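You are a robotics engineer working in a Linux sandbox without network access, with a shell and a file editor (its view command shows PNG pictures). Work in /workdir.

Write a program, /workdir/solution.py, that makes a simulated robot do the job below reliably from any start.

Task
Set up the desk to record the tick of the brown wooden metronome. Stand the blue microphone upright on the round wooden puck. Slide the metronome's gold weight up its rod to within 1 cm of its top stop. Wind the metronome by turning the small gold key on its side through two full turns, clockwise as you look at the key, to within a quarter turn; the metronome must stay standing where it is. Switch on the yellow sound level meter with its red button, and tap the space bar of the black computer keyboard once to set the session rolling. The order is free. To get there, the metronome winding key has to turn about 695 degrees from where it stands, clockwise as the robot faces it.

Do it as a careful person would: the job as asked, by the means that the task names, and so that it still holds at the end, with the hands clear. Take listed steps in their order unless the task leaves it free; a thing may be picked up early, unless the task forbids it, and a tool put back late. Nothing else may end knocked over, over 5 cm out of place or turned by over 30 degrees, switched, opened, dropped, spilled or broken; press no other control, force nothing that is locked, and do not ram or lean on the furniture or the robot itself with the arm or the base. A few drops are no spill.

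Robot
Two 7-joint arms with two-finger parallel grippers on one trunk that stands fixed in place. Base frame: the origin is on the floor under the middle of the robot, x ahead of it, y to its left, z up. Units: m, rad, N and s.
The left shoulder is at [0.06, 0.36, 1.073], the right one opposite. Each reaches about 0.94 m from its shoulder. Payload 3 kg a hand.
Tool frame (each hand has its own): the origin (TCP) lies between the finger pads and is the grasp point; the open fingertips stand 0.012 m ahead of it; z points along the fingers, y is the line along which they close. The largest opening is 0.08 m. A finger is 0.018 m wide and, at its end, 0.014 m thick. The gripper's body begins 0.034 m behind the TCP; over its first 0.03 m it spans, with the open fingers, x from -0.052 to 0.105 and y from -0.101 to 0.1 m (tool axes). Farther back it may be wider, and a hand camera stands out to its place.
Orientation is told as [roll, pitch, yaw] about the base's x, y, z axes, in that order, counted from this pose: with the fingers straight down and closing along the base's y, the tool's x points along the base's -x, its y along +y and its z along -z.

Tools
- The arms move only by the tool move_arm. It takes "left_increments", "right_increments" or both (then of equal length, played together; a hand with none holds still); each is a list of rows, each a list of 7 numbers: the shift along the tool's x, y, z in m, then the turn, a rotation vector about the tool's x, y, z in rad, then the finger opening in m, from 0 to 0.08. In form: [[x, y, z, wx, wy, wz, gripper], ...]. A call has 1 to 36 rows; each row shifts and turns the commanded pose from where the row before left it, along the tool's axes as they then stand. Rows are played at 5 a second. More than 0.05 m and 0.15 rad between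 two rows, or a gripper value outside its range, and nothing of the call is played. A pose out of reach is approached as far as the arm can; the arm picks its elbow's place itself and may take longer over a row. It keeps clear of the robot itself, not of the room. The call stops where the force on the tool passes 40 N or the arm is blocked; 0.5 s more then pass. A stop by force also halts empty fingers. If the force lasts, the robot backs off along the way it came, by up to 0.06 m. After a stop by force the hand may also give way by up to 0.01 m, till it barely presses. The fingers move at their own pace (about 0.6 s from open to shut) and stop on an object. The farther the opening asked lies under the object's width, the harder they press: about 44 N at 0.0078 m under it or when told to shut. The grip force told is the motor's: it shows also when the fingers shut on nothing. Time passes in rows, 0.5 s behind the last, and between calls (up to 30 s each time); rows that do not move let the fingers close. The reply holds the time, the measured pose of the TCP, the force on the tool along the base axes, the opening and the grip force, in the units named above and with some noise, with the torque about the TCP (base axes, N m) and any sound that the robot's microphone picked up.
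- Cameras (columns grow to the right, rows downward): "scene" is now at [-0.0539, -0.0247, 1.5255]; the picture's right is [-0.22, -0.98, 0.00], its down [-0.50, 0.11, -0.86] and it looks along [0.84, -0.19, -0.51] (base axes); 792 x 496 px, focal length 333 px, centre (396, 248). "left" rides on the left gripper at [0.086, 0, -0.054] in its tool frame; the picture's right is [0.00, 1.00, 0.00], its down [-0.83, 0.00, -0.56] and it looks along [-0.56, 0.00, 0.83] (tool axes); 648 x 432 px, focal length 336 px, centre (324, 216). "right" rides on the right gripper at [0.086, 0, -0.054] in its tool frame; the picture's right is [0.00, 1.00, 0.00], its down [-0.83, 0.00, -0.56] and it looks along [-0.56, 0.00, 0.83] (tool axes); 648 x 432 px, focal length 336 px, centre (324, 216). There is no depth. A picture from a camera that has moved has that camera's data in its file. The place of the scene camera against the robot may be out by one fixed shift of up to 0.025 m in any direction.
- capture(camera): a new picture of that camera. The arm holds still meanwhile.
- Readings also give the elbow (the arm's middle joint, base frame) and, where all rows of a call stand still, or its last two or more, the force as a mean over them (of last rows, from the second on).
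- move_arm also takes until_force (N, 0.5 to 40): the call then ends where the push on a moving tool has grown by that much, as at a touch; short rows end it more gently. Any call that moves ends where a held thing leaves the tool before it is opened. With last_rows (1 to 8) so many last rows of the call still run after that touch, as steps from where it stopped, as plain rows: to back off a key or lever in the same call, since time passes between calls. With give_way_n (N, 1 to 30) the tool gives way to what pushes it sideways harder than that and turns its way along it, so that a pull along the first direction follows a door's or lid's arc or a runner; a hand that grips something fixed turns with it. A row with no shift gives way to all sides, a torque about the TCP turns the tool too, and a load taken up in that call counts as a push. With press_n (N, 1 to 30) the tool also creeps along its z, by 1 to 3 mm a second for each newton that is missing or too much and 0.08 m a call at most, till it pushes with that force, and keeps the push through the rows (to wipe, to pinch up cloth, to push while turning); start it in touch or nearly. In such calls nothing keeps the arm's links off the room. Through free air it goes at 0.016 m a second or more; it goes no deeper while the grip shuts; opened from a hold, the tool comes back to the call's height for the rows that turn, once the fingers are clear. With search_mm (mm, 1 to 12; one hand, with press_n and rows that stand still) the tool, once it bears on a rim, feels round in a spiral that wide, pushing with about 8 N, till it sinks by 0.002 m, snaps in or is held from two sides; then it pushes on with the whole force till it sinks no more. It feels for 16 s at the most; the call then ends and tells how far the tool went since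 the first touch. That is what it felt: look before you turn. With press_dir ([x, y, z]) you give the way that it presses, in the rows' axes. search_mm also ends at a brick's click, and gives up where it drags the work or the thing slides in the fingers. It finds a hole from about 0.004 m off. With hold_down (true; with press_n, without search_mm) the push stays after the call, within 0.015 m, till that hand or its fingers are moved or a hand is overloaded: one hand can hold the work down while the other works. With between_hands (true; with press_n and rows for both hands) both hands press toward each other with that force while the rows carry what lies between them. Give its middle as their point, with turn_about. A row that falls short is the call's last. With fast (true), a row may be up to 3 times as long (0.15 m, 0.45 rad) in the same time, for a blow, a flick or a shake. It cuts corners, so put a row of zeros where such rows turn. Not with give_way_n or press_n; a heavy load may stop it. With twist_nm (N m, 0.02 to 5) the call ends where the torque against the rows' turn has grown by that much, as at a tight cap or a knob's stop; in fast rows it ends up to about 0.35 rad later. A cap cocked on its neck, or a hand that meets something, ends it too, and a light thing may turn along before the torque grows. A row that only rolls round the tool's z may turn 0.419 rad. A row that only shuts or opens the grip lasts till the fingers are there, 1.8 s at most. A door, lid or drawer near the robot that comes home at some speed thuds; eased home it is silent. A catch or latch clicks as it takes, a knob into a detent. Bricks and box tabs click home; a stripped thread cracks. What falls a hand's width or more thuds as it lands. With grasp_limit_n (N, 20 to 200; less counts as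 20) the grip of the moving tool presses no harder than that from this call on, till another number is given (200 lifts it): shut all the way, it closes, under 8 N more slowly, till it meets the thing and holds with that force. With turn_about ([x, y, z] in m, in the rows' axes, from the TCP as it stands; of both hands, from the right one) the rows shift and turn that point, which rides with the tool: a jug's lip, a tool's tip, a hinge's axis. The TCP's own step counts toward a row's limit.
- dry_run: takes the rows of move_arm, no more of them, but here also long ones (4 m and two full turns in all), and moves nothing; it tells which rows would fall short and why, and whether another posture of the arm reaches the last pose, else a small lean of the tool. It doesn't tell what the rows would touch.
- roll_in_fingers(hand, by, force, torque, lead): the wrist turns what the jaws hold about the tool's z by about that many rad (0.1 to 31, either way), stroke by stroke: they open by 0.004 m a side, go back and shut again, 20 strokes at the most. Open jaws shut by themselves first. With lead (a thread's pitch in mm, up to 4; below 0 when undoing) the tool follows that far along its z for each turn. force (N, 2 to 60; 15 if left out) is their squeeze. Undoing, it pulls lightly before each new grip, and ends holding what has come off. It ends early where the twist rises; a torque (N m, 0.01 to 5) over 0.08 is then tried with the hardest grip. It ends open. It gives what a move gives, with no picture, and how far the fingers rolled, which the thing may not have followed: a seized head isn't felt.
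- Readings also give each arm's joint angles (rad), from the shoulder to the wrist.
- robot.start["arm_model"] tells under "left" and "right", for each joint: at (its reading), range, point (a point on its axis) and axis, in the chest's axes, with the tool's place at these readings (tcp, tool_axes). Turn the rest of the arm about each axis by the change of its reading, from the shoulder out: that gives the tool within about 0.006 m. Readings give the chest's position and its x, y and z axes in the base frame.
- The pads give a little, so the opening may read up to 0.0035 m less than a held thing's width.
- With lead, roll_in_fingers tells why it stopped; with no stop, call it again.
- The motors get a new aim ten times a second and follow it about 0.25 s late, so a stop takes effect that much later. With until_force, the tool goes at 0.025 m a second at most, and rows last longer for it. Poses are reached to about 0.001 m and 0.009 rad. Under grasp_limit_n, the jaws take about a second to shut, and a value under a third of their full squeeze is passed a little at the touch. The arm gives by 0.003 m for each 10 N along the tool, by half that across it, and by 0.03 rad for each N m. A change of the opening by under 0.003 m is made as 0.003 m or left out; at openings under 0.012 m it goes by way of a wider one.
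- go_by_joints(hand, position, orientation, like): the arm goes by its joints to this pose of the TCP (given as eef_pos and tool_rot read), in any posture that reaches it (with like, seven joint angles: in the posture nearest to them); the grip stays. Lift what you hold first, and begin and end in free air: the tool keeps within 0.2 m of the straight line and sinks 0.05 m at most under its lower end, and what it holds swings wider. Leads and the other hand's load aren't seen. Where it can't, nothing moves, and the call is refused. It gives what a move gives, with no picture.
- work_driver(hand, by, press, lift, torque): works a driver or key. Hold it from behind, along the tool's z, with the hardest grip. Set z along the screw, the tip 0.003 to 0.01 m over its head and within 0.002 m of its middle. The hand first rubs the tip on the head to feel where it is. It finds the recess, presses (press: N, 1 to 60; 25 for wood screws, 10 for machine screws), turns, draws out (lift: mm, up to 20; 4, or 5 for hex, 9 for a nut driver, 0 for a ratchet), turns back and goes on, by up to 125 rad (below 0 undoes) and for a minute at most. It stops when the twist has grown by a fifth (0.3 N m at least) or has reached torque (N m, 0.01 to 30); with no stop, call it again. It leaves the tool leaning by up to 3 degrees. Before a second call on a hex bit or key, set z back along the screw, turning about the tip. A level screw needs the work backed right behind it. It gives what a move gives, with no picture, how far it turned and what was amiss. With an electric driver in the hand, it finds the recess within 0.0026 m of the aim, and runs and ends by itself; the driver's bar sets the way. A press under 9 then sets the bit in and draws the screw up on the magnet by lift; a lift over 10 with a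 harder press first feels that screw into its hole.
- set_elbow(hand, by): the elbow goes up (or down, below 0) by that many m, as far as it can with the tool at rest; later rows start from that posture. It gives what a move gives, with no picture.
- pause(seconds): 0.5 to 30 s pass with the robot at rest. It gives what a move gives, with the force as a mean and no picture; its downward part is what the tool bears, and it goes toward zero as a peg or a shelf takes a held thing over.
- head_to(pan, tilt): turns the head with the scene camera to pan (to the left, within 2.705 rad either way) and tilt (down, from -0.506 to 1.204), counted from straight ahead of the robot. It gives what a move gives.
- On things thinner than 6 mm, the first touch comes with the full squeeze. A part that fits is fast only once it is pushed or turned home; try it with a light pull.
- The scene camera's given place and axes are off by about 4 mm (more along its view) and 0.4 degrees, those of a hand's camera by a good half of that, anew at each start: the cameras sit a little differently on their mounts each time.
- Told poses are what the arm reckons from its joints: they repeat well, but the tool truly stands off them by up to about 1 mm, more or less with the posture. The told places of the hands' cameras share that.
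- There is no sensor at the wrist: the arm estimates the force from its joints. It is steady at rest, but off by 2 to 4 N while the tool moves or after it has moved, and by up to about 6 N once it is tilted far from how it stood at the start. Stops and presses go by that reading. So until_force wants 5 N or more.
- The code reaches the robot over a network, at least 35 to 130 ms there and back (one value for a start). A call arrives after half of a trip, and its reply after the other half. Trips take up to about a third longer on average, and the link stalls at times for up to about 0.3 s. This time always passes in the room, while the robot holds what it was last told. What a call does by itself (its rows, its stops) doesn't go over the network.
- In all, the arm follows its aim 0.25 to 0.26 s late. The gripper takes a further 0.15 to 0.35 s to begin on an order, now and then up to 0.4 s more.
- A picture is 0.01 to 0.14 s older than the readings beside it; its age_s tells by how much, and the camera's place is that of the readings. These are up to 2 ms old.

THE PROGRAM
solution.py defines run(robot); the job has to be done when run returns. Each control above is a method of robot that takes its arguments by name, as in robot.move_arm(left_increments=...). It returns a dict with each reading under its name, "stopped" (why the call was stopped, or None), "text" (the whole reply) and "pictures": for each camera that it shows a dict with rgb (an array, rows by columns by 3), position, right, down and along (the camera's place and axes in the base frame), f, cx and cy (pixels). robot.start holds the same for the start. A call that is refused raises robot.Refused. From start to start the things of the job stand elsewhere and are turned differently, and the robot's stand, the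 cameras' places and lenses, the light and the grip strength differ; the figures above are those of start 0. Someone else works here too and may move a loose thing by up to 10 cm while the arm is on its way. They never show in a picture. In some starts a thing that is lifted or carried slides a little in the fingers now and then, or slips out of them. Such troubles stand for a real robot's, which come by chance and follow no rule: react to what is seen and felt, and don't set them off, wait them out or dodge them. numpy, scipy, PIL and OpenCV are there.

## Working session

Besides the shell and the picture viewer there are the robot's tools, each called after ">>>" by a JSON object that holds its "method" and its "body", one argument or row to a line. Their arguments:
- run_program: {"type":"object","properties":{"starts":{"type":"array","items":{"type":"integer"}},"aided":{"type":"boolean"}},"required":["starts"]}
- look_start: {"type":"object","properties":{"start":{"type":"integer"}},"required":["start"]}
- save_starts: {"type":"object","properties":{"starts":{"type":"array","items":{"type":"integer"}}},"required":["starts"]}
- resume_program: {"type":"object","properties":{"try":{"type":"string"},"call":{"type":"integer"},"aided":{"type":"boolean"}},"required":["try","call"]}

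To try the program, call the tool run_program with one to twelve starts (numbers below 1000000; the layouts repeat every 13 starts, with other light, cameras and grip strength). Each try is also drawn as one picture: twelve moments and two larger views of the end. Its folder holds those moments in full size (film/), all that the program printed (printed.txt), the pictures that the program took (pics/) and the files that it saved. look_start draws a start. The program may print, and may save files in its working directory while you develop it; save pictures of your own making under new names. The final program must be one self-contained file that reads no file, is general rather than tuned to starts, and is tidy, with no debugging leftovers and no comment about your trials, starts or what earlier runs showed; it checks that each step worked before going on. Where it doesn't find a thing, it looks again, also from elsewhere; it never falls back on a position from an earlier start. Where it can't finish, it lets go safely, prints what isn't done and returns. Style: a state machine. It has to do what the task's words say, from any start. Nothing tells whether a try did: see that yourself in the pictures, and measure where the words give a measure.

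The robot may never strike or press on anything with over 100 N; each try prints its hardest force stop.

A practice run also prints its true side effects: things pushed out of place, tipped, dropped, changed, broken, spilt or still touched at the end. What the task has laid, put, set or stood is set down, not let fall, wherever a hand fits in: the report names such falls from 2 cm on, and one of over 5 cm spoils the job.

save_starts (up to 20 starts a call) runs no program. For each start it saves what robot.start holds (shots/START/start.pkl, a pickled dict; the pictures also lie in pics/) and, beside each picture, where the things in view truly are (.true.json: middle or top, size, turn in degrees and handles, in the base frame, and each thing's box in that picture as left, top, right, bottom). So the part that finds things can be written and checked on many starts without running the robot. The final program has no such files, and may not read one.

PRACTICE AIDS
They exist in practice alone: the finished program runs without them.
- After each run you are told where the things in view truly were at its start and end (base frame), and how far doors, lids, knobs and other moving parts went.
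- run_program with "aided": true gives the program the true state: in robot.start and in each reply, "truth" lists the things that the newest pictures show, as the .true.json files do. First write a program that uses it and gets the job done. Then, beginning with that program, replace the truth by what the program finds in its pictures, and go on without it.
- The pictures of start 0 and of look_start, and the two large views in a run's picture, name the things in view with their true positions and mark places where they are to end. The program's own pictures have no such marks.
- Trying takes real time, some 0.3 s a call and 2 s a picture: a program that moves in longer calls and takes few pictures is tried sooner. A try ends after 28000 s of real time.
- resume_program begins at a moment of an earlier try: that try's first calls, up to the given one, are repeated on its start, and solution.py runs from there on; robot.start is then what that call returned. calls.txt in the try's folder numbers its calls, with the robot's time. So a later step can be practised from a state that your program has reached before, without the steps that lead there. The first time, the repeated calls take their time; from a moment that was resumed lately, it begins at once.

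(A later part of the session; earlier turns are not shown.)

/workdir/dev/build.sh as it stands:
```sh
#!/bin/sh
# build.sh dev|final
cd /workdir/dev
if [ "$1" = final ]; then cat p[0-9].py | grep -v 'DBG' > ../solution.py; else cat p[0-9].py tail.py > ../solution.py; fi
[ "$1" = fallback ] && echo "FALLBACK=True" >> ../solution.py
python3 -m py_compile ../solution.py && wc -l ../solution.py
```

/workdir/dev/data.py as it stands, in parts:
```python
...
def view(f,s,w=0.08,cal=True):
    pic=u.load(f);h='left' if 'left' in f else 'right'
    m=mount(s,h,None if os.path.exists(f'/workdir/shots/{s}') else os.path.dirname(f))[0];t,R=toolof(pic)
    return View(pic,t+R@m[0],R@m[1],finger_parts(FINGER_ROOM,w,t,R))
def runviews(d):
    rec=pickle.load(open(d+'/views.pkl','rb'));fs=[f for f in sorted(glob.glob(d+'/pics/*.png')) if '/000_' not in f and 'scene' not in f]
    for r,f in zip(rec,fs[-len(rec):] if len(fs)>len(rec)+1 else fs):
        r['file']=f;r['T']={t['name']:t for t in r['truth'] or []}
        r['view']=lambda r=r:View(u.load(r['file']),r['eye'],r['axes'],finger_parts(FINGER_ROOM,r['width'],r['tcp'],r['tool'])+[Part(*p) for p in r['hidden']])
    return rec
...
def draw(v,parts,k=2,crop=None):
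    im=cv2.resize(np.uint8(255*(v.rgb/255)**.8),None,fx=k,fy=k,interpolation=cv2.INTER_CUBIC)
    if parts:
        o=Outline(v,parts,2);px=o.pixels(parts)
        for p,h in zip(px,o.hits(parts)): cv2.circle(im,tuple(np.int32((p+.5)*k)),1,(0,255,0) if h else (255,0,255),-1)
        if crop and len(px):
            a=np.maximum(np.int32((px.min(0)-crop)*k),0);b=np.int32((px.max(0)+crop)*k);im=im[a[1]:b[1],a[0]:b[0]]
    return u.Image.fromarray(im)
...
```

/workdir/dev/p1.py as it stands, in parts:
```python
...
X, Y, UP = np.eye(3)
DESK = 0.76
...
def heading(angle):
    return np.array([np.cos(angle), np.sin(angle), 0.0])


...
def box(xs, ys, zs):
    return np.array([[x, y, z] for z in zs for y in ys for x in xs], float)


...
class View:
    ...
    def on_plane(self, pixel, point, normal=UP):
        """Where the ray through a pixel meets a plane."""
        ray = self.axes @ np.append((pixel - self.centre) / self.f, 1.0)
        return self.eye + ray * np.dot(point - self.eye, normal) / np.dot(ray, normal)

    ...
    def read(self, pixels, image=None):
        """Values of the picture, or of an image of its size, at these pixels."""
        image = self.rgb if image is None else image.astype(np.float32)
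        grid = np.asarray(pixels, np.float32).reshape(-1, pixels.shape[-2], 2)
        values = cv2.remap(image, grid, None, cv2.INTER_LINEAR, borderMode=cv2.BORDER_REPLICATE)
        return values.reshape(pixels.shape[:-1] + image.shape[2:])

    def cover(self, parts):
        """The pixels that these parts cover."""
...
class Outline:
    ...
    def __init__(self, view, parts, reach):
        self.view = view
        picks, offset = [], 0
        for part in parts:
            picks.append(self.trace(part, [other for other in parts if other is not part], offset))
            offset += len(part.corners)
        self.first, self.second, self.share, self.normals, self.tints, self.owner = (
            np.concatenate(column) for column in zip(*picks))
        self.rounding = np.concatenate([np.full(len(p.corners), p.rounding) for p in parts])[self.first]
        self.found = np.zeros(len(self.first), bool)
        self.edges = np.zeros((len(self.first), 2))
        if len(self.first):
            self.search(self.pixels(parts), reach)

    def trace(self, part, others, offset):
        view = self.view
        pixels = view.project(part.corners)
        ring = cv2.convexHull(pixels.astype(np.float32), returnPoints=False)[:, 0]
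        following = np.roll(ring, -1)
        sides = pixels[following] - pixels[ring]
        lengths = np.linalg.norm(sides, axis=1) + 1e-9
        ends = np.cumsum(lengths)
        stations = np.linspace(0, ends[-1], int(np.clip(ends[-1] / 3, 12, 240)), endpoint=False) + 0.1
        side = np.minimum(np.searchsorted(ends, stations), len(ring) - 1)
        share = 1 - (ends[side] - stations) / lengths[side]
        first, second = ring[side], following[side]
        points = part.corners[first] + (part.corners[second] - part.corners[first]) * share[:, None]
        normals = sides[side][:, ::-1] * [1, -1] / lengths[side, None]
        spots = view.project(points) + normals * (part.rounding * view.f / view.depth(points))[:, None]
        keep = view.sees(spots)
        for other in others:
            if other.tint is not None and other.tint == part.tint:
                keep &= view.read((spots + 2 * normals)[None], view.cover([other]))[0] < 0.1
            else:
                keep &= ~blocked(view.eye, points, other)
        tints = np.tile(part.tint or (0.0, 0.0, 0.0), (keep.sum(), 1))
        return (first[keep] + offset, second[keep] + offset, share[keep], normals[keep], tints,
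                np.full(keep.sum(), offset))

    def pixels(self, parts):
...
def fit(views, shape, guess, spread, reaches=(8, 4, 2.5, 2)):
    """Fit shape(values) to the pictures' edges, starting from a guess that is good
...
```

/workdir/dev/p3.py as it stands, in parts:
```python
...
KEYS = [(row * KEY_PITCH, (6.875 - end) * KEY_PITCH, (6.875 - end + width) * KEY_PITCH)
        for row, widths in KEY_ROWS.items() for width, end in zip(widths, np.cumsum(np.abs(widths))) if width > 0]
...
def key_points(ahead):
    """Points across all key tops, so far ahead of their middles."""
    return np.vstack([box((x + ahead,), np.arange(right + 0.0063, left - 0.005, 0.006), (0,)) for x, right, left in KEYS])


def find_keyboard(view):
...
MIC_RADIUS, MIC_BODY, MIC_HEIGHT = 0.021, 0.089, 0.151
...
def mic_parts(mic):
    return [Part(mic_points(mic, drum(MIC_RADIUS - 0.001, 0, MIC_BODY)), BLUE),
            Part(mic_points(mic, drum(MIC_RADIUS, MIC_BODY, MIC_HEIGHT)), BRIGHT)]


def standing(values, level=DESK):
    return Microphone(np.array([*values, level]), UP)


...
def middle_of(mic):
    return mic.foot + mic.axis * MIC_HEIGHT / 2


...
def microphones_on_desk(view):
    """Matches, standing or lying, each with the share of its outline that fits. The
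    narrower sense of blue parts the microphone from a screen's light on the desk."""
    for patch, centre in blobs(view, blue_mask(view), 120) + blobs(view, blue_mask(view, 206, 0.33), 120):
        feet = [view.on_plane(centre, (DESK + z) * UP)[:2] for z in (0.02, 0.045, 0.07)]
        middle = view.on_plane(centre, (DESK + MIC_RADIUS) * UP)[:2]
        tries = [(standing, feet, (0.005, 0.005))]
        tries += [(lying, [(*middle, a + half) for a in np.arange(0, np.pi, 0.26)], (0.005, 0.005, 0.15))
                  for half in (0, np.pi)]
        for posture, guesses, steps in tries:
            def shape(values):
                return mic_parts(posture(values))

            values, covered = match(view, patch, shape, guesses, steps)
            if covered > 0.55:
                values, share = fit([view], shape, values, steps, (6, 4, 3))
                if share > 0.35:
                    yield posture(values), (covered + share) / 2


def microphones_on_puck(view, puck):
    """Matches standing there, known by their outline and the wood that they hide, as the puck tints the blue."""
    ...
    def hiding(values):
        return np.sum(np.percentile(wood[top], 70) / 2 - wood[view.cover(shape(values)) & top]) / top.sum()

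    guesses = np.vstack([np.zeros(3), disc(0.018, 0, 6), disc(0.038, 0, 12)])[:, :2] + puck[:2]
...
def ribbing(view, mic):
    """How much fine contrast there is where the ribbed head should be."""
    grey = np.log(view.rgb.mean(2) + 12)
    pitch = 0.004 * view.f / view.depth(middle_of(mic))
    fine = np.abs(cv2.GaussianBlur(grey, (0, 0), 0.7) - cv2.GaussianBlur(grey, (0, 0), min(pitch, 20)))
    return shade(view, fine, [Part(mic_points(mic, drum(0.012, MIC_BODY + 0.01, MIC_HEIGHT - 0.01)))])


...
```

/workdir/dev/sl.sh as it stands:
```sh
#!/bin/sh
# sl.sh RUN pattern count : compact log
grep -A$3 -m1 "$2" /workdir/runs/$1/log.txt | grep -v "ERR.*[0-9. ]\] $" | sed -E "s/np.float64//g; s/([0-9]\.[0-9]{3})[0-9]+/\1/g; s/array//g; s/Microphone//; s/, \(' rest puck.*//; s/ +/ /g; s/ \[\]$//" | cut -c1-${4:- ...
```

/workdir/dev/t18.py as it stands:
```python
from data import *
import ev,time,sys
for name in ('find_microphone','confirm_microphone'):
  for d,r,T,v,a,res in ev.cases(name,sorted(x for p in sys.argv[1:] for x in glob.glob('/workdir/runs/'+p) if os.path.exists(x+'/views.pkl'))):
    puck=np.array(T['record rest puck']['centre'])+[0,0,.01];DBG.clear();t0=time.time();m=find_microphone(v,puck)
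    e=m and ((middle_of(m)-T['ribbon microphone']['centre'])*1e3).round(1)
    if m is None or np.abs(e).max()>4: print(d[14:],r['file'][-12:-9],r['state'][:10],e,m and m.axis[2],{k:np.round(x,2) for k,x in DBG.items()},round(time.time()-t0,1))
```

View /workdir/v/a.png

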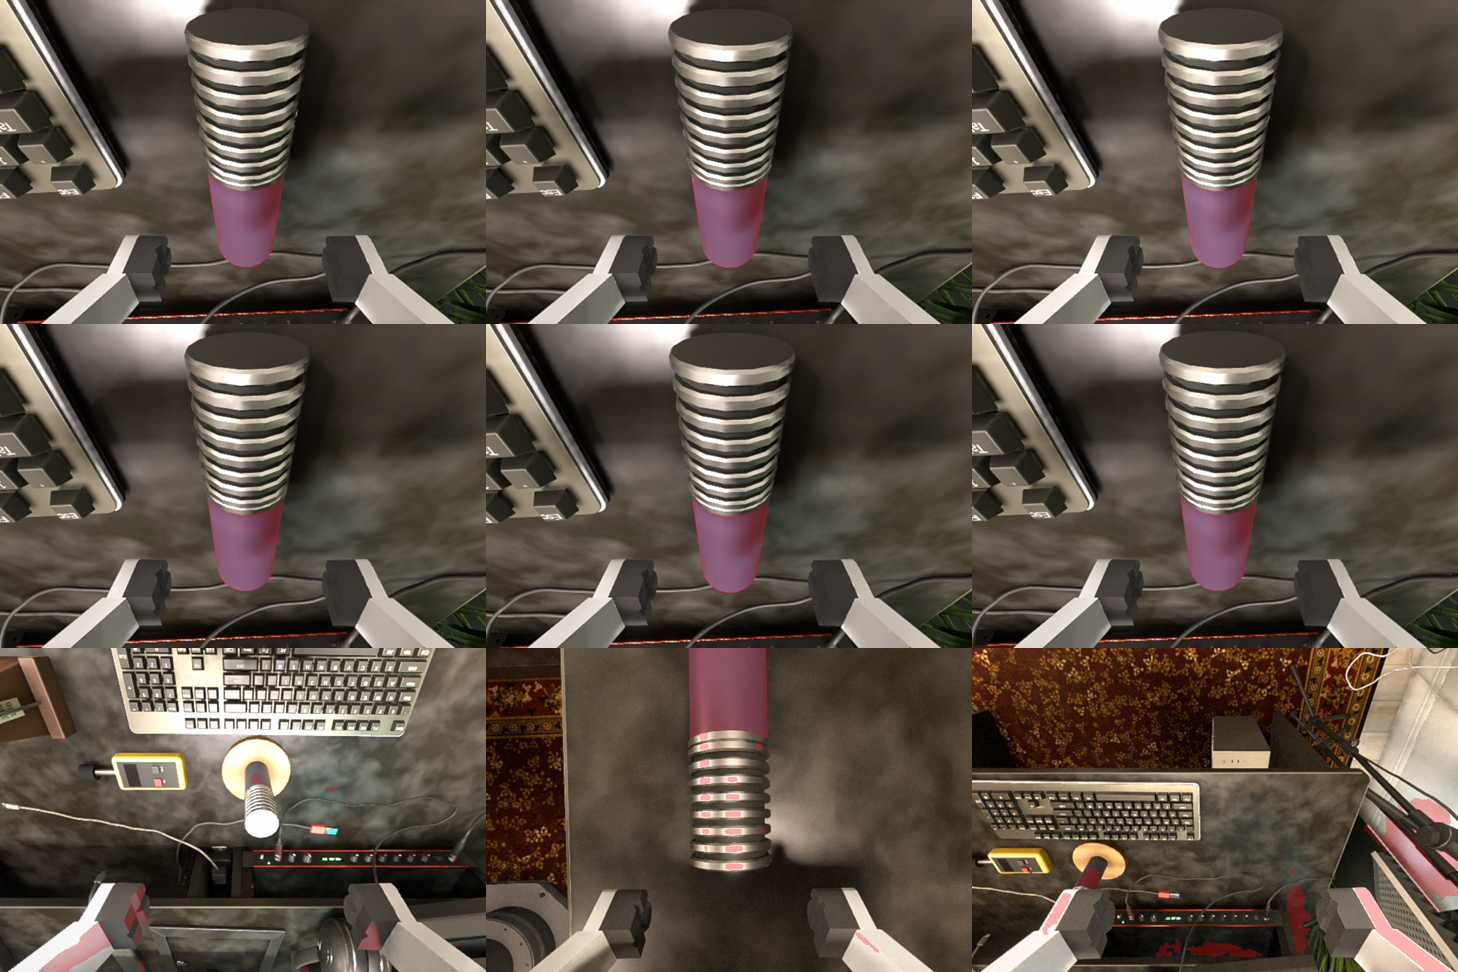

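```bash
cd /workdir/dev && python3 - <<'E'
def sub(f,old,new):
    s=open(f).read();assert s.count(old)==1,(f,old,s.count(old));open(f,'w').write(s.replace(old,new))
sub('p3.py','''        middle = view.on_plane(centre, (DESK + MIC_RADIUS) * UP)[:2]
        tries = [(standing, feet, (0.005, 0.005))]
        tries += [(lying, [(*middle, a + half) for a in np.arange(0, np.pi, 0.26)], (0.005, 0.005, 0.15))
                  for half in (0, np.pi)]
''','''        middle = view.on_plane(centre, (DESK + MIC_RADIUS) * UP)
        tries = [(standing, feet, (0.005, 0.005))]
        for angles in np.arange(24).reshape(2, 12) * np.pi / 12:
            guesses = [(*(middle + shift * heading(a))[:2], a) for a in angles for shift in (-0.025, 0, 0.025)]
            tries.append((lying, guesses, (0.005, 0.005, 0.15)))
''')
E
cat > t25.py <<'E'
from data import *
for d,ks in (('015_start7',(5,10,48)),('015_start2',(7,23))):
  rec=runviews('/workdir/runs/'+d)
  for i in ks:
    r=rec[i];v=r['view']();puck=r['finds'][-1][1][0]
    print(d,i,r['T']['ribbon microphone']['centre'],[(np.round(middle_of(m),3),round(s,2),round(ribbing(v,m),2)) for m,s in (*microphones_on_puck(v,puck),*microphones_on_desk(v))][:5])
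r=runviews('/workdir/runs/015_start7')[48];v=r['view']();puck=r['finds'][-1][1][0]
def shape(values): return [part._replace(tint=None) for part in mic_parts(standing(values, puck[2]))]
val,sh=fit([v],shape,puck[:2],(0.008,0.008),(12,8,5,3));print(val,sh,puck)
draw(v,shape(val),4,30).save('/workdir/v/a.png')
E
python3 t25.py
```

```text
015_start7 5 [0.693, 0.394, 0.781] [(array([0.694, 0.395, 0.781]), np.float64(0.79), 0.41), (array([0.694, 0.395, 0.781]), np.float64(0.8), 0.41)]
015_start7 10 [0.693, 0.394, 0.781] [(array([0.694, 0.395, 0.781]), np.float64(0.81), 0.41), (array([0.694, 0.395, 0.781]), np.float64(0.82), 0.41)]
015_start7 48 [0.768, 0.081, 0.856] []
015_start2 7 [0.753, 0.485, 0.781] [(array([0.758, 0.562, 0.781]), np.float64(0.65), 0.0), (array([0.754, 0.487, 0.781]), np.float64(0.67), 0.36), (array([0.755, 0.562, 0.781]), np.float64(0.67), 0.0)]
015_start2 23 [0.869, 0.08, 0.855] [(array([0.869, 0.08 , 0.856]), 1.0, 0.0), (array([0.871, 0.079, 0.856]), 0.97, 0.0), (array([0.899, 0.061, 0.856]), 0.65, 0.0), (array([0.871, 0.079, 0.856]), 1.0, 0.0), (array([0.87 , 0.079, 0.856]), 1.0, 0.0)]
[0.7674 0.0815] 0.8484848484848485 [0.7697 0.0809 0.78  ]
```

View /workdir/v/a.png

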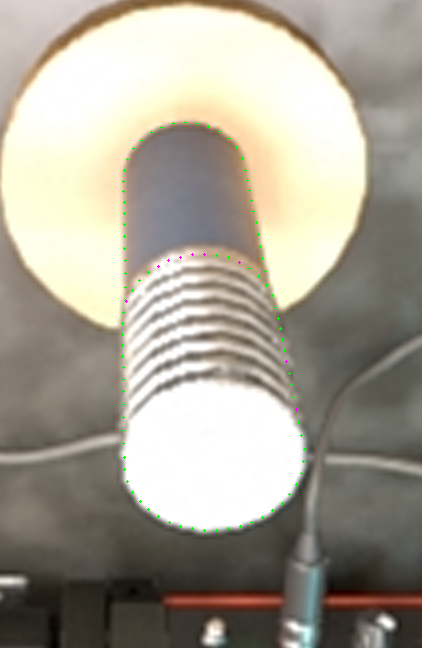

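```bash
cd /workdir/dev && python3 - <<'E'
def sub(f,old,new):
    s=open(f).read();assert s.count(old)==1,(f,old,s.count(old));open(f,'w').write(s.replace(old,new))
sub('p3.py','''        return np.sum(np.percentile(wood[top], 70) / 2 - wood[view.cover(shape(values)) & top]) / top.sum()
''','''        body, head = (view.cover([part]) for part in shape(values))
        return np.sum(np.percentile(wood[top], 70) / 2 - wood[body & ~head & top]) / top.sum()
''')
E
time python3 t18.py '006*' '009*' '010*' '011*' '014*' '015*' | head -50
```

```text
009_start1 134 aim_at_mic None None {'scores': array([], dtype=float64)} 0.4
009_start15 132 grasp_micr [-4.2 -0.   0.5] 1.0 {'scores': array([0.78, 0.78])} 0.6
011_start11 067 approach_m [-7.7  3.4  0.5] 1.0 {'scores': array([0.77, 0.66, 0.77])} 0.8
011_start7 017 approach_m [4.4 0.9 0. ] 0.0 {'scores': array([0.77, 0.8 ])} 0.7
015_start2 085 approach_m None None {'scores': array([], dtype=float64)} 0.9
015_start7 017 approach_m [4.3 0.7 0. ] 0.0 {'scores': array([0.76, 0.79])} 0.5
015_start7 062 approach_m [4.2 0.2 0. ] 0.0 {'scores': array([0.81, 0.8 ])} 0.4
real	1m33.097s
user	1m31.917s
sys	0m1.217s
```

```bash
cd /workdir/dev && ./build.sh final && awk 'length>120{print FILENAME": "FNR": "length}' ../solution.py; python3 - <<'E'
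import ast,re
s=open('/workdir/solution.py').read();t=ast.parse(s)
names=set()
for n in ast.walk(t):
    if isinstance(n,(ast.FunctionDef,ast.ClassDef)): names.add(n.name)
    elif isinstance(n,ast.Name) and isinstance(n.ctx,ast.Store): names.add(n.id)
    elif isinstance(n,ast.Attribute) and isinstance(n.ctx,ast.Store): names.add(n.attr)
    elif isinstance(n,ast.alias): names.add(n.asname or n.name)
print([n for n in names if len(re.findall(r'\b'+re.escape(n)+r'\b',s))<2])
E
grep -c DBG ../solution.py; ./build.sh dev
```

```text
1241 ../solution.py
../solution.py: 556: 122
['owner']
0
1314 ../solution.py
```

```bash
cd /workdir/dev && python3 - <<'E'
def sub(f,old,new):
    s=open(f).read();assert s.count(old)==1,(f,old,s.count(old));open(f,'w').write(s.replace(old,new))
sub('p3.py','''    return np.vstack([box((x + ahead,), np.arange(right + 0.0063, left - 0.005, 0.006), (0,)) for x, right, left in KEYS])
''','''    return np.vstack([box((x + ahead,), np.arange(right + 0.0063, left - 0.005, 0.006), (0,))
                      for x, right, left in KEYS])
''')
sub('p1.py','''self.normals, self.tints, self.owner = (
            np.concatenate(column) for column in zip(*picks))''','''self.normals, self.tints = map(np.concatenate, zip(*picks))''')
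sub('p1.py','''        return (first[keep] + offset, second[keep] + offset, share[keep], normals[keep], tints,
                np.full(keep.sum(), offset))
''','''        return first[keep] + offset, second[keep] + offset, share[keep], normals[keep], tints
''')
E
grep -n owner *.py | head; python3 t25.py | head -2 | cut -c1-120; ./build.sh dev
```

```text
015_start7 5 [0.693, 0.394, 0.781] [(array([0.694, 0.395, 0.781]), np.float64(0.79), 0.41), (array([0.694, 0.395, 0.781]
015_start7 10 [0.693, 0.394, 0.781] [(array([0.694, 0.395, 0.781]), np.float64(0.81), 0.41), (array([0.694, 0.395, 0.781
1313 ../solution.py
```

>>> {"method": "run_program", "body": {
  "starts": [39,42,45,47,49,51]
}}

```text
start 39: the program ran to its end; ended at 237 s after 124 calls; force stops 0; side effects: none; picture: runs/016_start39/film.png
truly, at the start (base frame, m): ribbon microphone middle [0.775, 0.314, 0.835], turned 64.0 degrees; record rest puck middle [0.82, 0.03, 0.77], turned -90.0 degrees; metronome weight middle [0.7, -0.28, 0.902], slid to 0.04 (shut 0.0, open 0.075); metronome winding key middle [0.629, -0.33, 0.79], turned to 25.0 degrees (shut 0.0, open 360.0); level meter power button middle [0.832, -0.14, 0.791], slid to -0.0 (shut 0.0, open 0.003); space bar middle [0.638, 0.13, 0.784], slid to -0.0 (shut 0.0, open 0.004); metronome rod middle [0.7, -0.28, 0.877], turned to 0.0 degrees (shut 0.0, open 22.0); right alt key middle [0.637, 0.06, 0.784], slid to -0.0 (shut 0.0, open 0.004); n key middle [0.656, 0.114, 0.784], slid to -0.0 (shut 0.0, open 0.004); m key middle [0.656, 0.095, 0.784], slid to -0.0 (shut 0.0, open 0.004); b key middle [0.656, 0.132, 0.784], slid to -0.0 (shut 0.0, open 0.004); comma key middle [0.656, 0.076, 0.784], slid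 to -0.0 (shut 0.0, open 0.004); function key middle [0.636, 0.037, 0.784], slid to -0.0 (shut 0.0, open 0.004); v key middle [0.657, 0.151, 0.784], slid to -0.0 (shut 0.0, open 0.004); period key middle [0.655, 0.058, 0.784], slid to -0.0 (shut 0.0, open 0.004); c key middle [0.657, 0.17, 0.784], slid to -0.0 (shut 0.0, open 0.004)
truly, at the end (base frame, m): ribbon microphone middle [0.822, 0.031, 0.855], turned 45.0 degrees; record rest puck middle [0.82, 0.03, 0.77], turned -90.0 degrees; metronome weight middle [0.698, -0.277, 0.932], slid to 0.0703 (shut 0.0, open 0.075); metronome winding key middle [0.629, -0.33, 0.79], turned to 727.5 degrees (shut 0.0, open 360.0); level meter power button middle [0.832, -0.14, 0.791], slid to -0.0 (shut 0.0, open 0.003); space bar middle [0.638, 0.13, 0.784], slid to -0.0 (shut 0.0, open 0.004); metronome rod middle [0.698, -0.278, 0.877], turned to 0.1 degrees (shut 0.0, open 22.0); control key middle [0.639, 0.247, 0.784], slid to -0.0 (shut 0.0, open 0.004); metronome middle [0.699, -0.317, 0.86], turned -178.0 degrees; system key middle [0.639, 0.224, 0.784], slid to -0.0 (shut 0.0, open 0.004); shift key middle [0.658, 0.238, 0.784], slid to -0.0 (shut 0.0, open 0.004); alt key middle [0.639, 0.2, 0.784], slid to -0.0 (shut 0.0, open 0.004); caps key middle [0.677, 0.242, 0.784], slid to -0.0 (shut 0.0, open 0.004); z key middle [0.657, 0.207, 0.784], slid to -0.0 (shut 0.0, open 0.004); a key middle [0.676, 0.216, 0.784], slid to -0.0 (shut 0.0, open 0.004); tab key middle [0.695, 0.244, 0.784], slid to -0.0 (shut 0.0, open 0.004)
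truly, parts that move: metronome weight slides from 0 (shut) to 75 (open) mm: 40 at the start, 40 to 71.2 on the way, 70.3 at the end; metronome winding key turns from 0 (shut) to 360 (open) degrees: 25 at the start, 25 to 727.5 on the way, 727.5 at the end; level meter power button slides from 0 (shut) to 3 (open) mm: -0 at the start, -0 to -0 on the way, -0 at the end; space bar slides from 0 (shut) to 4 (open) mm: -0 at the start, -0 to -0 on the way, -0 at the end; metronome rod turns from 0 (shut) to 22 (open) degrees: 0 at the start, -0.1 to 0.6 on the way, 0.1 at the end; right alt key slides from 0 (shut) to 4 (open) mm: -0 at the start, -0 to -0 on the way, -0 at the end; n key slides from 0 (shut) to 4 (open) mm: -0 at the start, -0 to -0 on the way, -0 at the end; m key slides from 0 (shut) to 4 (open) mm: -0 at the start, -0 to -0 on the way, -0 at the end
The desk is set up.

start 42: the program ran to its end; ended at 243 s after 122 calls; force stops 0; side effects: none; picture: runs/016_start42/film.png
truly, at the start (base frame, m): ribbon microphone middle [0.893, 0.325, 0.835], turned 82.0 degrees; record rest puck middle [0.87, 0.08, 0.77], turned -90.0 degrees; metronome weight middle [0.75, -0.23, 0.902], slid to 0.04 (shut 0.0, open 0.075); metronome winding key middle [0.679, -0.28, 0.79], turned to 25.0 degrees (shut 0.0, open 360.0); level meter power button middle [0.882, -0.09, 0.791], slid to -0.0 (shut 0.0, open 0.003); space bar middle [0.688, 0.18, 0.784], slid to -0.0 (shut 0.0, open 0.004); right alt key middle [0.687, 0.11, 0.784], slid to -0.0 (shut 0.0, open 0.004); function key middle [0.686, 0.087, 0.784], slid to -0.0 (shut 0.0, open 0.004); menu key middle [0.686, 0.064, 0.784], slid to -0.0 (shut 0.0, open 0.004); right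 control key middle [0.686, 0.04, 0.784], slid to -0.0 (shut 0.0, open 0.004); period key middle [0.705, 0.108, 0.784], slid to -0.0 (shut 0.0, open 0.004); comma key middle [0.706, 0.126, 0.784], slid to -0.0 (shut 0.0, open 0.004); slash key middle [0.705, 0.089, 0.784], slid to -0.0 (shut 0.0, open 0.004); m key middle [0.706, 0.145, 0.784], slid to -0.0 (shut 0.0, open 0.004); n key middle [0.706, 0.164, 0.784], slid to -0.0 (shut 0.0, open 0.004); left key middle [0.685, 0.015, 0.784], slid to -0.0 (shut 0.0, open 0.004)
truly, at the end (base frame, m): ribbon microphone middle [0.869, 0.08, 0.855], turned 66.0 degrees; record rest puck middle [0.87, 0.08, 0.77], turned -90.0 degrees; metronome weight middle [0.747, -0.227, 0.933], slid to 0.0714 (shut 0.0, open 0.075); metronome winding key middle [0.679, -0.28, 0.79], turned to 726.3 degrees (shut 0.0, open 360.0); level meter power button middle [0.882, -0.09, 0.791], slid to -0.0 (shut 0.0, open 0.003); space bar middle [0.688, 0.18, 0.784], slid to -0.0 (shut 0.0, open 0.004); metronome rod middle [0.747, -0.227, 0.877], turned to 0.0 degrees (shut 0.0, open 22.0); control key middle [0.689, 0.297, 0.784], slid to -0.0 (shut 0.0, open 0.004); system key middle [0.689, 0.274, 0.784], slid to -0.0 (shut 0.0, open 0.004); alt key middle [0.689, 0.251, 0.784], slid to -0.0 (shut 0.0, open 0.004); shift key middle [0.708, 0.288, 0.784], slid to -0.0 (shut 0.0, open 0.004); z key middle [0.707, 0.257, 0.784], slid to -0.0 (shut 0.0, open 0.004); x key middle [0.707, 0.239, 0.784], slid to -0.0 (shut 0.0, open 0.004); metronome middle [0.749, -0.266, 0.86], turned -177.0 degrees; caps key middle [0.727, 0.292, 0.784], slid to -0.0 (shut 0.0, open 0.004); a key middle [0.726, 0.266, 0.784], slid to -0.0 (shut 0.0, open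 0.004)
truly, parts that move: metronome weight slides from 0 (shut) to 75 (open) mm: 40 at the start, 40 to 71.8 on the way, 71.4 at the end; metronome winding key turns from 0 (shut) to 360 (open) degrees: 25 at the start, 24.2 to 726.3 on the way, 726.3 at the end; level meter power button slides from 0 (shut) to 3 (open) mm: -0 at the start, -0 to -0 on the way, -0 at the end; space bar slides from 0 (shut) to 4 (open) mm: -0 at the start, -0 to -0 on the way, -0 at the end; right alt key slides from 0 (shut) to 4 (open) mm: -0 at the start, -0 to -0 on the way, -0 at the end; function key slides from 0 (shut) to 4 (open) mm: -0 at the start, -0 to -0 on the way, -0 at the end; menu key slides from 0 (shut) to 4 (open) mm: -0 at the start, -0 to -0 on the way, -0 at the end; right control key slides from 0 (shut) to 4 (open) mm: -0 at the start, -0 to -0 on the way, -0 at the end
The desk is set up.

start 45: the program ran to its end; ended at 250 s after 131 calls; force stops 0; side effects: none; picture: runs/016_start45/film.png
truly, at the start (base frame, m): ribbon microphone middle [0.781, 0.218, 0.835], turned -123.0 degrees; record rest puck middle [0.77, 0.08, 0.77], turned -90.0 degrees; metronome weight middle [0.65, -0.23, 0.902], slid to 0.04 (shut 0.0, open 0.075); metronome winding key middle [0.579, -0.28, 0.79], turned to 25.0 degrees (shut 0.0, open 360.0); level meter power button middle [0.782, -0.09, 0.791], slid to -0.0 (shut 0.0, open 0.003); space bar middle [0.588, 0.18, 0.784], slid to -0.0 (shut 0.0, open 0.004); metronome rod middle [0.65, -0.23, 0.877], turned to 0.0 degrees (shut 0.0, open 22.0); metronome middle [0.65, -0.269, 0.86], turned 180.0 degrees; m key middle [0.606, 0.145, 0.784], slid to -0.0 (shut 0.0, open 0.004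); n key middle [0.606, 0.164, 0.784], slid to -0.0 (shut 0.0, open 0.004); comma key middle [0.606, 0.126, 0.784], slid to -0.0 (shut 0.0, open 0.004); j key middle [0.625, 0.154, 0.784], slid to -0.0 (shut 0.0, open 0.004); k key middle [0.624, 0.136, 0.784], slid to -0.0 (shut 0.0, open 0.004); right alt key middle [0.587, 0.11, 0.784], slid to -0.0 (shut 0.0, open 0.004); b key middle [0.606, 0.183, 0.784], slid to -0.0 (shut 0.0, open 0.004); period key middle [0.605, 0.108, 0.784], slid to -0.0 (shut 0.0, open 0.004)
truly, at the end (base frame, m): ribbon microphone middle [0.771, 0.081, 0.855], turned -133.0 degrees; record rest puck middle [0.77, 0.08, 0.77], turned -90.0 degrees; metronome weight middle [0.645, -0.224, 0.934], slid to 0.0721 (shut 0.0, open 0.075); metronome winding key middle [0.576, -0.276, 0.79], turned to 727.9 degrees (shut 0.0, open 360.0); level meter power button middle [0.782, -0.09, 0.791], slid to -0.0 (shut 0.0, open 0.003); space bar middle [0.588, 0.18, 0.784], slid to -0.0 (shut 0.0, open 0.004); metronome rod middle [0.645, -0.225, 0.877], turned to 0.0 degrees (shut 0.0, open 22.0); metronome middle [0.646, -0.264, 0.86], turned -179.0 degrees; control key middle [0.589, 0.297, 0.784], slid to -0.0 (shut 0.0, open 0.004); system key middle [0.589, 0.274, 0.784], slid to -0.0 (shut 0.0, open 0.004); shift key middle [0.608, 0.288, 0.784], slid to -0.0 (shut 0.0, open 0.004); alt key middle [0.589, 0.251, 0.784], slid to -0.0 (shut 0.0, open 0.004); caps key middle [0.627, 0.292, 0.784], slid to -0.0 (shut 0.0, open 0.004); z key middle [0.607, 0.257, 0.784], slid to -0.0 (shut 0.0, open 0.004); a key middle [0.626, 0.266, 0.784], slid to -0.0 (shut 0.0, open 0.004); tab key middle [0.645, 0.294, 0.784], slid to -0.0 (shut 0.0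, open 0.004)
truly, parts that move: metronome weight slides from 0 (shut) to 75 (open) mm: 40 at the start, 40 to 72.4 on the way, 72.1 at the end; metronome winding key turns from 0 (shut) to 360 (open) degrees: 25 at the start, 24.6 to 727.9 on the way, 727.9 at the end; level meter power button slides from 0 (shut) to 3 (open) mm: -0 at the start, -0 to -0 on the way, -0 at the end; space bar slides from 0 (shut) to 4 (open) mm: -0 at the start, -0 to -0 on the way, -0 at the end; metronome rod turns from 0 (shut) to 22 (open) degrees: 0 at the start, 0 to 0.1 on the way, 0 at the end; m key slides from 0 (shut) to 4 (open) mm: -0 at the start, -0 to -0 on the way, -0 at the end; n key slides from 0 (shut) to 4 (open) mm: -0 at the start, -0 to -0 on the way, -0 at the end; comma key slides from 0 (shut) to 4 (open) mm: -0 at the start, -0 to -0 on the way, -0 at the end
Setback in raising the metronome's weight: the weight is out of sight
The desk is set up.

start 47: the program ran to its end; ended at 242 s after 124 calls; force stops 0; side effects: none; picture: runs/016_start47/film.png
truly, at the start (base frame, m): ribbon microphone middle [0.628, 0.367, 0.835], turned -175.0 degrees; record rest puck middle [0.77, 0.08, 0.77], turned -90.0 degrees; metronome weight middle [0.65, -0.23, 0.902], slid to 0.04 (shut 0.0, open 0.075); metronome winding key middle [0.579, -0.28, 0.79], turned to 25.0 degrees (shut 0.0, open 360.0); level meter power button middle [0.782, -0.09, 0.791], slid to -0.0 (shut 0.0, open 0.003); space bar middle [0.588, 0.18, 0.784], slid to -0.0 (shut 0.0, open 0.004); metronome rod middle [0.65, -0.23, 0.877], turned to 0.0 degrees (shut 0.0, open 22.0); m key middle [0.606, 0.145, 0.784], slid to -0.0 (shut 0.0, open 0.004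); j key middle [0.625, 0.154, 0.784], slid to -0.0 (shut 0.0, open 0.004); k key middle [0.624, 0.136, 0.784], slid to -0.0 (shut 0.0, open 0.004); n key middle [0.606, 0.164, 0.784], slid to -0.0 (shut 0.0, open 0.004); comma key middle [0.606, 0.126, 0.784], slid to -0.0 (shut 0.0, open 0.004); h key middle [0.625, 0.173, 0.784], slid to -0.0 (shut 0.0, open 0.004); i key middle [0.643, 0.14, 0.784], slid to -0.0 (shut 0.0, open 0.004); u key middle [0.643, 0.159, 0.784], slid to -0.0 (shut 0.0, open 0.004); l key middle [0.624, 0.117, 0.784], slid to -0.0 (shut 0.0, open 0.004)
truly, at the end (base frame, m): ribbon microphone middle [0.771, 0.08, 0.855], turned 163.0 degrees; record rest puck middle [0.77, 0.08, 0.77], turned -90.0 degrees; metronome weight middle [0.648, -0.227, 0.933], slid to 0.0715 (shut 0.0, open 0.075); metronome winding key middle [0.58, -0.282, 0.79], turned to 729.3 degrees (shut 0.0, open 360.0); level meter power button middle [0.782, -0.09, 0.791], slid to -0.0 (shut 0.0, open 0.003); space bar middle [0.588, 0.18, 0.784], slid to -0.0 (shut 0.0, open 0.004); metronome rod middle [0.647, -0.228, 0.877], turned to -0.1 degrees (shut 0.0, open 22.0); metronome middle [0.65, -0.266, 0.86], turned -176.0 degrees; control key middle [0.589, 0.297, 0.784], slid to -0.0 (shut 0.0, open 0.004); system key middle [0.589, 0.274, 0.784], slid to -0.0 (shut 0.0, open 0.004); shift key middle [0.608, 0.288, 0.784], slid to -0.0 (shut 0.0, open 0.004); alt key middle [0.589, 0.251, 0.784], slid to -0.0 (shut 0.0, open 0.004); caps key middle [0.627, 0.292, 0.784], slid to -0.0 (shut 0.0, open 0.004); z key middle [0.607, 0.257, 0.784], slid to -0.0 (shut 0.0, open 0.004); a key middle [0.626, 0.266, 0.784], slid to -0.0 (shut 0.0, open 0.004); tab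 key middle [0.645, 0.294, 0.784], slid to -0.0 (shut 0.0, open 0.004)
truly, parts that move: metronome weight slides from 0 (shut) to 75 (open) mm: 40 at the start, 39.9 to 71.7 on the way, 71.5 at the end; metronome winding key turns from 0 (shut) to 360 (open) degrees: 25 at the start, 24.9 to 729.3 on the way, 729.3 at the end; level meter power button slides from 0 (shut) to 3 (open) mm: -0 at the start, -0 to -0 on the way, -0 at the end; space bar slides from 0 (shut) to 4 (open) mm: -0 at the start, -0 to -0 on the way, -0 at the end; metronome rod turns from 0 (shut) to 22 (open) degrees: 0 at the start, -0.3 to 0.5 on the way, -0.1 at the end; m key slides from 0 (shut) to 4 (open) mm: -0 at the start, -0 to -0 on the way, -0 at the end; j key slides from 0 (shut) to 4 (open) mm: -0 at the start, -0 to -0 on the way, -0 at the end; k key slides from 0 (shut) to 4 (open) mm: -0 at the start, -0 to -0 on the way, -0 at the end
The desk is set up.

start 49: the program ran to its end; ended at 227 s after 122 calls; force stops 0; side effects: none; picture: runs/016_start49/film.png
truly, at the start (base frame, m): ribbon microphone middle [0.799, 0.213, 0.835], turned 74.0 degrees; record rest puck middle [0.77, 0.08, 0.77], turned -90.0 degrees; metronome weight middle [0.65, -0.23, 0.902], slid to 0.04 (shut 0.0, open 0.075); metronome winding key middle [0.579, -0.28, 0.79], turned to 25.0 degrees (shut 0.0, open 360.0); level meter power button middle [0.782, -0.09, 0.791], slid to -0.0 (shut 0.0, open 0.003); space bar middle [0.588, 0.18, 0.784], slid to -0.0 (shut 0.0, open 0.004); metronome rod middle [0.65, -0.23, 0.877], turned to 0.0 degrees (shut 0.0, open 22.0); nine key middle [0.662, 0.13, 0.784], slid to -0.0 (shut 0.0, open 0.004); f seven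 key middle [0.687, 0.139, 0.784], slid to -0.0 (shut 0.0, open 0.004); f eight key middle [0.686, 0.121, 0.784], slid to -0.0 (shut 0.0, open 0.004); eight key middle [0.662, 0.149, 0.784], slid to -0.0 (shut 0.0, open 0.004); zero key middle [0.662, 0.112, 0.784], slid to -0.0 (shut 0.0, open 0.004); i key middle [0.643, 0.14, 0.784], slid to -0.0 (shut 0.0, open 0.004); o key middle [0.643, 0.121, 0.784], slid to -0.0 (shut 0.0, open 0.004); f six key middle [0.687, 0.158, 0.784], slid to -0.0 (shut 0.0, open 0.004); seven key middle [0.662, 0.168, 0.784], slid to -0.0 (shut 0.0, open 0.004)
truly, at the end (base frame, m): ribbon microphone middle [0.772, 0.081, 0.855], turned 64.0 degrees; record rest puck middle [0.77, 0.08, 0.77], turned -90.0 degrees; metronome weight middle [0.651, -0.226, 0.934], slid to 0.0721 (shut 0.0, open 0.075); metronome winding key middle [0.58, -0.276, 0.79], turned to 728.5 degrees (shut 0.0, open 360.0); level meter power button middle [0.782, -0.09, 0.791], slid to -0.0 (shut 0.0, open 0.003); space bar middle [0.588, 0.18, 0.784], slid to -0.0 (shut 0.0, open 0.004); metronome rod middle [0.651, -0.227, 0.877], turned to 0.0 degrees (shut 0.0, open 22.0); metronome middle [0.651, -0.266, 0.86], turned 180.0 degrees; control key middle [0.589, 0.297, 0.784], slid to -0.0 (shut 0.0, open 0.004); system key middle [0.589, 0.274, 0.784], slid to -0.0 (shut 0.0, open 0.004); shift key middle [0.608, 0.288, 0.784], slid to -0.0 (shut 0.0, open 0.004); alt key middle [0.589, 0.25, 0.784], slid to -0.0 (shut 0.0, open 0.004); caps key middle [0.627, 0.292, 0.784], slid to -0.0 (shut 0.0, open 0.004); z key middle [0.607, 0.257, 0.784], slid to -0.0 (shut 0.0, open 0.004); a key middle [0.626, 0.266, 0.784], slid to -0.0 (shut 0.0, open 0.004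); tab key middle [0.645, 0.294, 0.784], slid to -0.0 (shut 0.0, open 0.004)
truly, parts that move: metronome weight slides from 0 (shut) to 75 (open) mm: 40 at the start, 39.8 to 72.7 on the way, 72.1 at the end; metronome winding key turns from 0 (shut) to 360 (open) degrees: 25 at the start, 24.8 to 728.5 on the way, 728.5 at the end; level meter power button slides from 0 (shut) to 3 (open) mm: -0 at the start, -0 to -0 on the way, -0 at the end; space bar slides from 0 (shut) to 4 (open) mm: -0 at the start, -0 to -0 on the way, -0 at the end; metronome rod turns from 0 (shut) to 22 (open) degrees: 0 at the start, -0.9 to 0.1 on the way, 0 at the end; nine key slides from 0 (shut) to 4 (open) mm: -0 at the start, -0 to -0 on the way, -0 at the end; f seven key slides from 0 (shut) to 4 (open) mm: -0 at the start, -0 to -0 on the way, -0 at the end; f eight key slides from 0 (shut) to 4 (open) mm: -0 at the start, -0 to -0 on the way, -0 at the end
The desk is set up.

start 51: the program ran to its end; ended at 233 s after 122 calls; force stops 0; side effects: none; picture: runs/016_start51/film.png
truly, at the start (base frame, m): ribbon microphone middle [0.844, 0.287, 0.835], turned 146.0 degrees; record rest puck middle [0.82, 0.03, 0.77], turned -90.0 degrees; metronome weight middle [0.7, -0.28, 0.902], slid to 0.04 (shut 0.0, open 0.075); metronome winding key middle [0.629, -0.33, 0.79], turned to 25.0 degrees (shut 0.0, open 360.0); level meter power button middle [0.832, -0.14, 0.791], slid to -0.0 (shut 0.0, open 0.003); space bar middle [0.638, 0.13, 0.784], slid to -0.0 (shut 0.0, open 0.004); right alt key middle [0.637, 0.06, 0.784], slid to -0.0 (shut 0.0, open 0.004); function key middle [0.636, 0.037, 0.784], slid to -0.0 (shut 0.0, open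 0.004); m key middle [0.656, 0.095, 0.784], slid to -0.0 (shut 0.0, open 0.004); comma key middle [0.656, 0.076, 0.784], slid to -0.0 (shut 0.0, open 0.004); metronome rod middle [0.7, -0.28, 0.877], turned to 0.0 degrees (shut 0.0, open 22.0); n key middle [0.656, 0.114, 0.784], slid to -0.0 (shut 0.0, open 0.004); period key middle [0.655, 0.058, 0.784], slid to -0.0 (shut 0.0, open 0.004); b key middle [0.656, 0.132, 0.784], slid to -0.0 (shut 0.0, open 0.004); menu key middle [0.636, 0.013, 0.784], slid to -0.0 (shut 0.0, open 0.004); slash key middle [0.655, 0.039, 0.784], slid to -0.0 (shut 0.0, open 0.004)
truly, at the end (base frame, m): ribbon microphone middle [0.822, 0.03, 0.855], turned 128.0 degrees; record rest puck middle [0.82, 0.03, 0.77], turned -90.0 degrees; metronome weight middle [0.699, -0.278, 0.932], slid to 0.0708 (shut 0.0, open 0.075); metronome winding key middle [0.63, -0.331, 0.79], turned to 728.9 degrees (shut 0.0, open 360.0); level meter power button middle [0.832, -0.14, 0.791], slid to -0.0 (shut 0.0, open 0.003); space bar middle [0.638, 0.13, 0.784], slid to -0.0 (shut 0.0, open 0.004); metronome rod middle [0.699, -0.279, 0.877], turned to -0.0 degrees (shut 0.0, open 22.0); metronome middle [0.7, -0.318, 0.86], turned -179.0 degrees; control key middle [0.639, 0.247, 0.784], slid to -0.0 (shut 0.0, open 0.004); system key middle [0.639, 0.224, 0.784], slid to -0.0 (shut 0.0, open 0.004); shift key middle [0.658, 0.238, 0.784], slid to -0.0 (shut 0.0, open 0.004); caps key middle [0.677, 0.242, 0.784], slid to -0.0 (shut 0.0, open 0.004); alt key middle [0.639, 0.2, 0.784], slid to -0.0 (shut 0.0, open 0.004); z key middle [0.657, 0.207, 0.784], slid to -0.0 (shut 0.0, open 0.004); a key middle [0.676, 0.216, 0.784], slid to -0.0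 (shut 0.0, open 0.004); tab key middle [0.695, 0.244, 0.784], slid to -0.0 (shut 0.0, open 0.004)
truly, parts that move: metronome weight slides from 0 (shut) to 75 (open) mm: 40 at the start, 40 to 71.9 on the way, 70.8 at the end; metronome winding key turns from 0 (shut) to 360 (open) degrees: 25 at the start, 25 to 728.9 on the way, 728.9 at the end; level meter power button slides from 0 (shut) to 3 (open) mm: -0 at the start, -0 to -0 on the way, -0 at the end; space bar slides from 0 (shut) to 4 (open) mm: -0 at the start, -0 to -0 on the way, -0 at the end; right alt key slides from 0 (shut) to 4 (open) mm: -0 at the start, -0 to -0 on the way, -0 at the end; function key slides from 0 (shut) to 4 (open) mm: -0 at the start, -0 to -0 on the way, -0 at the end; m key slides from 0 (shut) to 4 (open) mm: -0 at the start, -0 to -0 on the way, -0 at the end; comma key slides from 0 (shut) to 4 (open) mm: -0 at the start, -0 to -0 on the way, -0 at the end
The desk is set up.
```

```bash
cd /workdir/dev && ./sl.sh 016_start45 "STATE approach_weight" 30 200 | grep -v "^ LOOK" | sed -E 's/ q \[[^]]*\]//'; echo; for s in 39 42 47 49 51; do grep -E "FIND find_(weight|key) " ../runs/016_start$s/log.txt | sed -E 's/.*array\(\[([^]]*)\].*/\1/; s/ +//g' | awk -F, '{printf "(%.0f %.0f %.0f°) ",$1*1000,$2*1000,$4*57.3}'; echo; done; ./sl.sh 016_start45 "STATE tap_space" 3 420
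```

```text
STATE approach_weight wound 0.0
 FIND find_metronome [ 0.645 -0.283 0.76 -0.003] {'covered': 0.934, 'share': 0.899, 'key': 0.414} 0.3
 t 37.6 right [0.591, -0.116, 1.070] [-0.004, 0.696, 2.002] F [-0.2, -1.0, 0.3] w 0.034
 t 39.8 right [0.611, -0.157, 0.937] [-0.007, 1.33, 1.997] F [2.0, -0.1, 2.0] w 0.034
 t 40.9 right [0.611, -0.157, 0.936] [-0.007, 1.33, 1.997] F [1.4, 0.2, 2.6] w 0.034
 FIND find_weight None {'covered': 0.861, 'share': 0.248} 0.1
 !! Setback('the weight is out of sight')
STATE clear_hands wound 0.0
 t 42.2 right [0.611, -0.157, 0.937] [-0.007, 1.33, 1.997] F [1.8, 0.1, 2.2] w 0.034
 t 47.4 right [0.520, -0.270, 1.140] [0.004, 0.005, 0.0] F [1.1, 1.6, -1.2] w 0.079
STATE approach_weight wound 0.0
 t 49.1 right [0.580, -0.170, 1.149] [0.0, -0.002, 0.0] F [1.2, 0.8, 0.2] w 0.079
 FIND find_metronome [ 0.648 -0.279 0.76 -0.006] {'covered': 0.844, 'share': 0.895, 'key': 0.453} 0.4
 t 53.9 right [0.595, -0.111, 1.070] [0.002, 0.695, 1.998] F [0.7, 0.4, 0.8] w 0.033
 t 56.1 right [0.614, -0.153, 0.937] [-0.007, 1.333, 1.997] F [0.0, 0.7, 1.1] w 0.033
 t 57.2 right [0.615, -0.154, 0.937] [0.009, 1.321, 2.01] F [0.0, 0.9, 1.7] w 0.033
 FIND find_weight (([ 0.649, -0.280, 0.759, 0.009]), (-0.000), (0.099)) {'covered': 0.896, 'share': 0.951} 0.1
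STATE raise_weight wound 0.0
 t 59.1 right [0.648, -0.190, 0.921] [0.002, 1.122, 1.578] F [0.5, -0.9, 1.7] w 0.033
 t 61.5 right [0.649, -0.222, 0.906] [0.0, 1.115, 1.586] F [0.2, 1.4, 1.2] w 0.033
 t 64.1 right [0.649, -0.222, 0.906] [0.002, 1.115, 1.586] F [0.2, 1.4, 1.1] w 0.019
 t 66.8 right [0.649, -0.221, 0.939] [-0.005, 1.115, 1.572] F [0.9, 0.2, -0.9] w 0.019
STATE leave_weight wound 0.0
 t 68.6 right [0.649, -0.221, 0.939] [-0.005, 1.115, 1.572] F [0.9, -0.2, -0.9] w 0.034
 t 70.1 right [0.648, -0.190, 0.954] [-0.005, 1.115, 1.574] F [0.2, -0.8, 1.7] w 0.034
 t 71.9 right [0.613, -0.155, 0.936] [-0.005, 1.33, 2.012] F [0.6, -0.4, 0.3] w 0.034

(699 -330 1°) (699 -330 1°) (699 -329 -0°) (700 -328 2°) (700 -328 2°) (698 -327 3°) (698 -327 3°) (699 -326 3°) 
(750 -280 1°) (750 -280 1°) (751 -280 -0°) (752 -280 1°) (752 -279 2°) (752 -278 2°) (751 -277 3°) (752 -276 3°) 
(650 -280 1°) (650 -280 1°) (651 -279 -0°) (651 -279 1°) (651 -279 2°) (651 -278 3°) (651 -276 4°) (652 -276 5°) 
(650 -279 1°) (651 -280 0°) (651 -277 -0°) (651 -277 1°) (651 -275 1°) (651 -274 1°) (651 -274 1°) (652 -273 1°) 
(700 -330 0°) (700 -330 0°) (701 -330 -0°) (702 -330 1°) (701 -329 2°) (701 -328 2°) (702 -328 2°) (702 -328 3°) 
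STATE tap_space_bar wound 701.6
 t 240.5 left [0.579, 0.18, 0.813] [-0.005, 0.003, -0.014] F [-0.8, -0.2, 1.5] w 0.0 q [0.24, 0.45, 0.09, 2.21, -0.07, 0.48, 0.36]
 t 244.3 left [0.579, 0.179, 0.821] [-0.005, 0.001, -0.014] F [-0.1, -1.1, 0.0] w 0.0 q [0.24, 0.43, 0.09, 2.22, -0.06, 0.5, 0.36] ['a touch in row 12; it went on from row 13', 'heard: click']
STATE clear_hands wound 701.6
```

```bash
cd /workdir/dev && grep -E "FIND find_(weight|key) " ../runs/016_start45/log.txt | sed -E 's/.*array\(\[([^]]*)\].*/\1/; s/ +//g' | awk -F, '{printf "(%.1f %.1f %.1f %.0f°) ",$1*1000,$2*1000,$3*1000,$4*57.3}'; echo; ./sl.sh 016_start45 "STATE turn_key" 12 170 | grep -v "^ LOOK" | sed -E 's/ q \[[^]]*\]//'; grep -h "LOOK" ../runs/016_start*/log.txt | awk '{print $3,$4}' | sort | uniq -c | tr '\n' ';'
```

```text
(0.0 0.0 0.0 0°) (649.8 -280.8 759.4 1°) (649.8 -280.4 759.3 0°) (650.2 -277.6 759.6 -0°) (650.9 -278.2 759.8 1°) (649.7 -277.7 759.9 1°) (649.6 -276.9 759.8 1°) (648.2 -274.7 759.4 1°) (647.0 -272.9 759.8 2°) 
STATE turn_key wound 0.0
 t 98.5 right [0.542, -0.279, 0.790] [1.571, 0.419, -1.562] F [-0.7, 0.4, -0.5] w 0.012
 t 100.3 right [0.565, -0.278, 0.789] [1.571, 0.42, -1.562] F [-1.0, 0.7, 0.6] w 0.012
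 t 102.3 right [0.565, -0.278, 0.789] [1.573, 0.424, -1.553] F [0.2, 0.3, 3.7] w 0.003
 t 108.5 right [0.565, -0.279, 0.789] [-1.571, -0.858, 1.579] F [0.1, 0.5, -0.8] w 0.003
 t 110.0 right [0.565, -0.279, 0.789] [-1.571, -0.868, 1.581] F [0.2, 0.5, -0.1] w 0.011
 t 111.8 right [0.529, -0.280, 0.789] [-1.569, -0.859, 1.579] F [0.8, 0.3, -0.5] w 0.011
STATE measure_key wound 205.2
 t 115.3 right [0.528, -0.279, 0.789] [-1.567, 0.967, 1.592] F [-0.6, 0.8, 0.8] w 0.011
 t 118.3 right [0.528, -0.279, 0.789] [1.58, 0.787, -1.553] F [0.2, -0.9, -0.7] w 0.011
 FIND find_key (([ 0.649, -0.277, 0.759, 0.014 ]), (0.736)) {'covered': 0.68, 'share': 0.545} 0.1
      5 left 0.77;     32 left 0.78;     11 left 0.79;     17 left 0.8;     16 left 0.85;     17 left 0.9;      1 right 0.53;      4 right 0.56;     36 right 0.8;     33 right 0.81;     18 right 0.82;     18 right 0.87;
```

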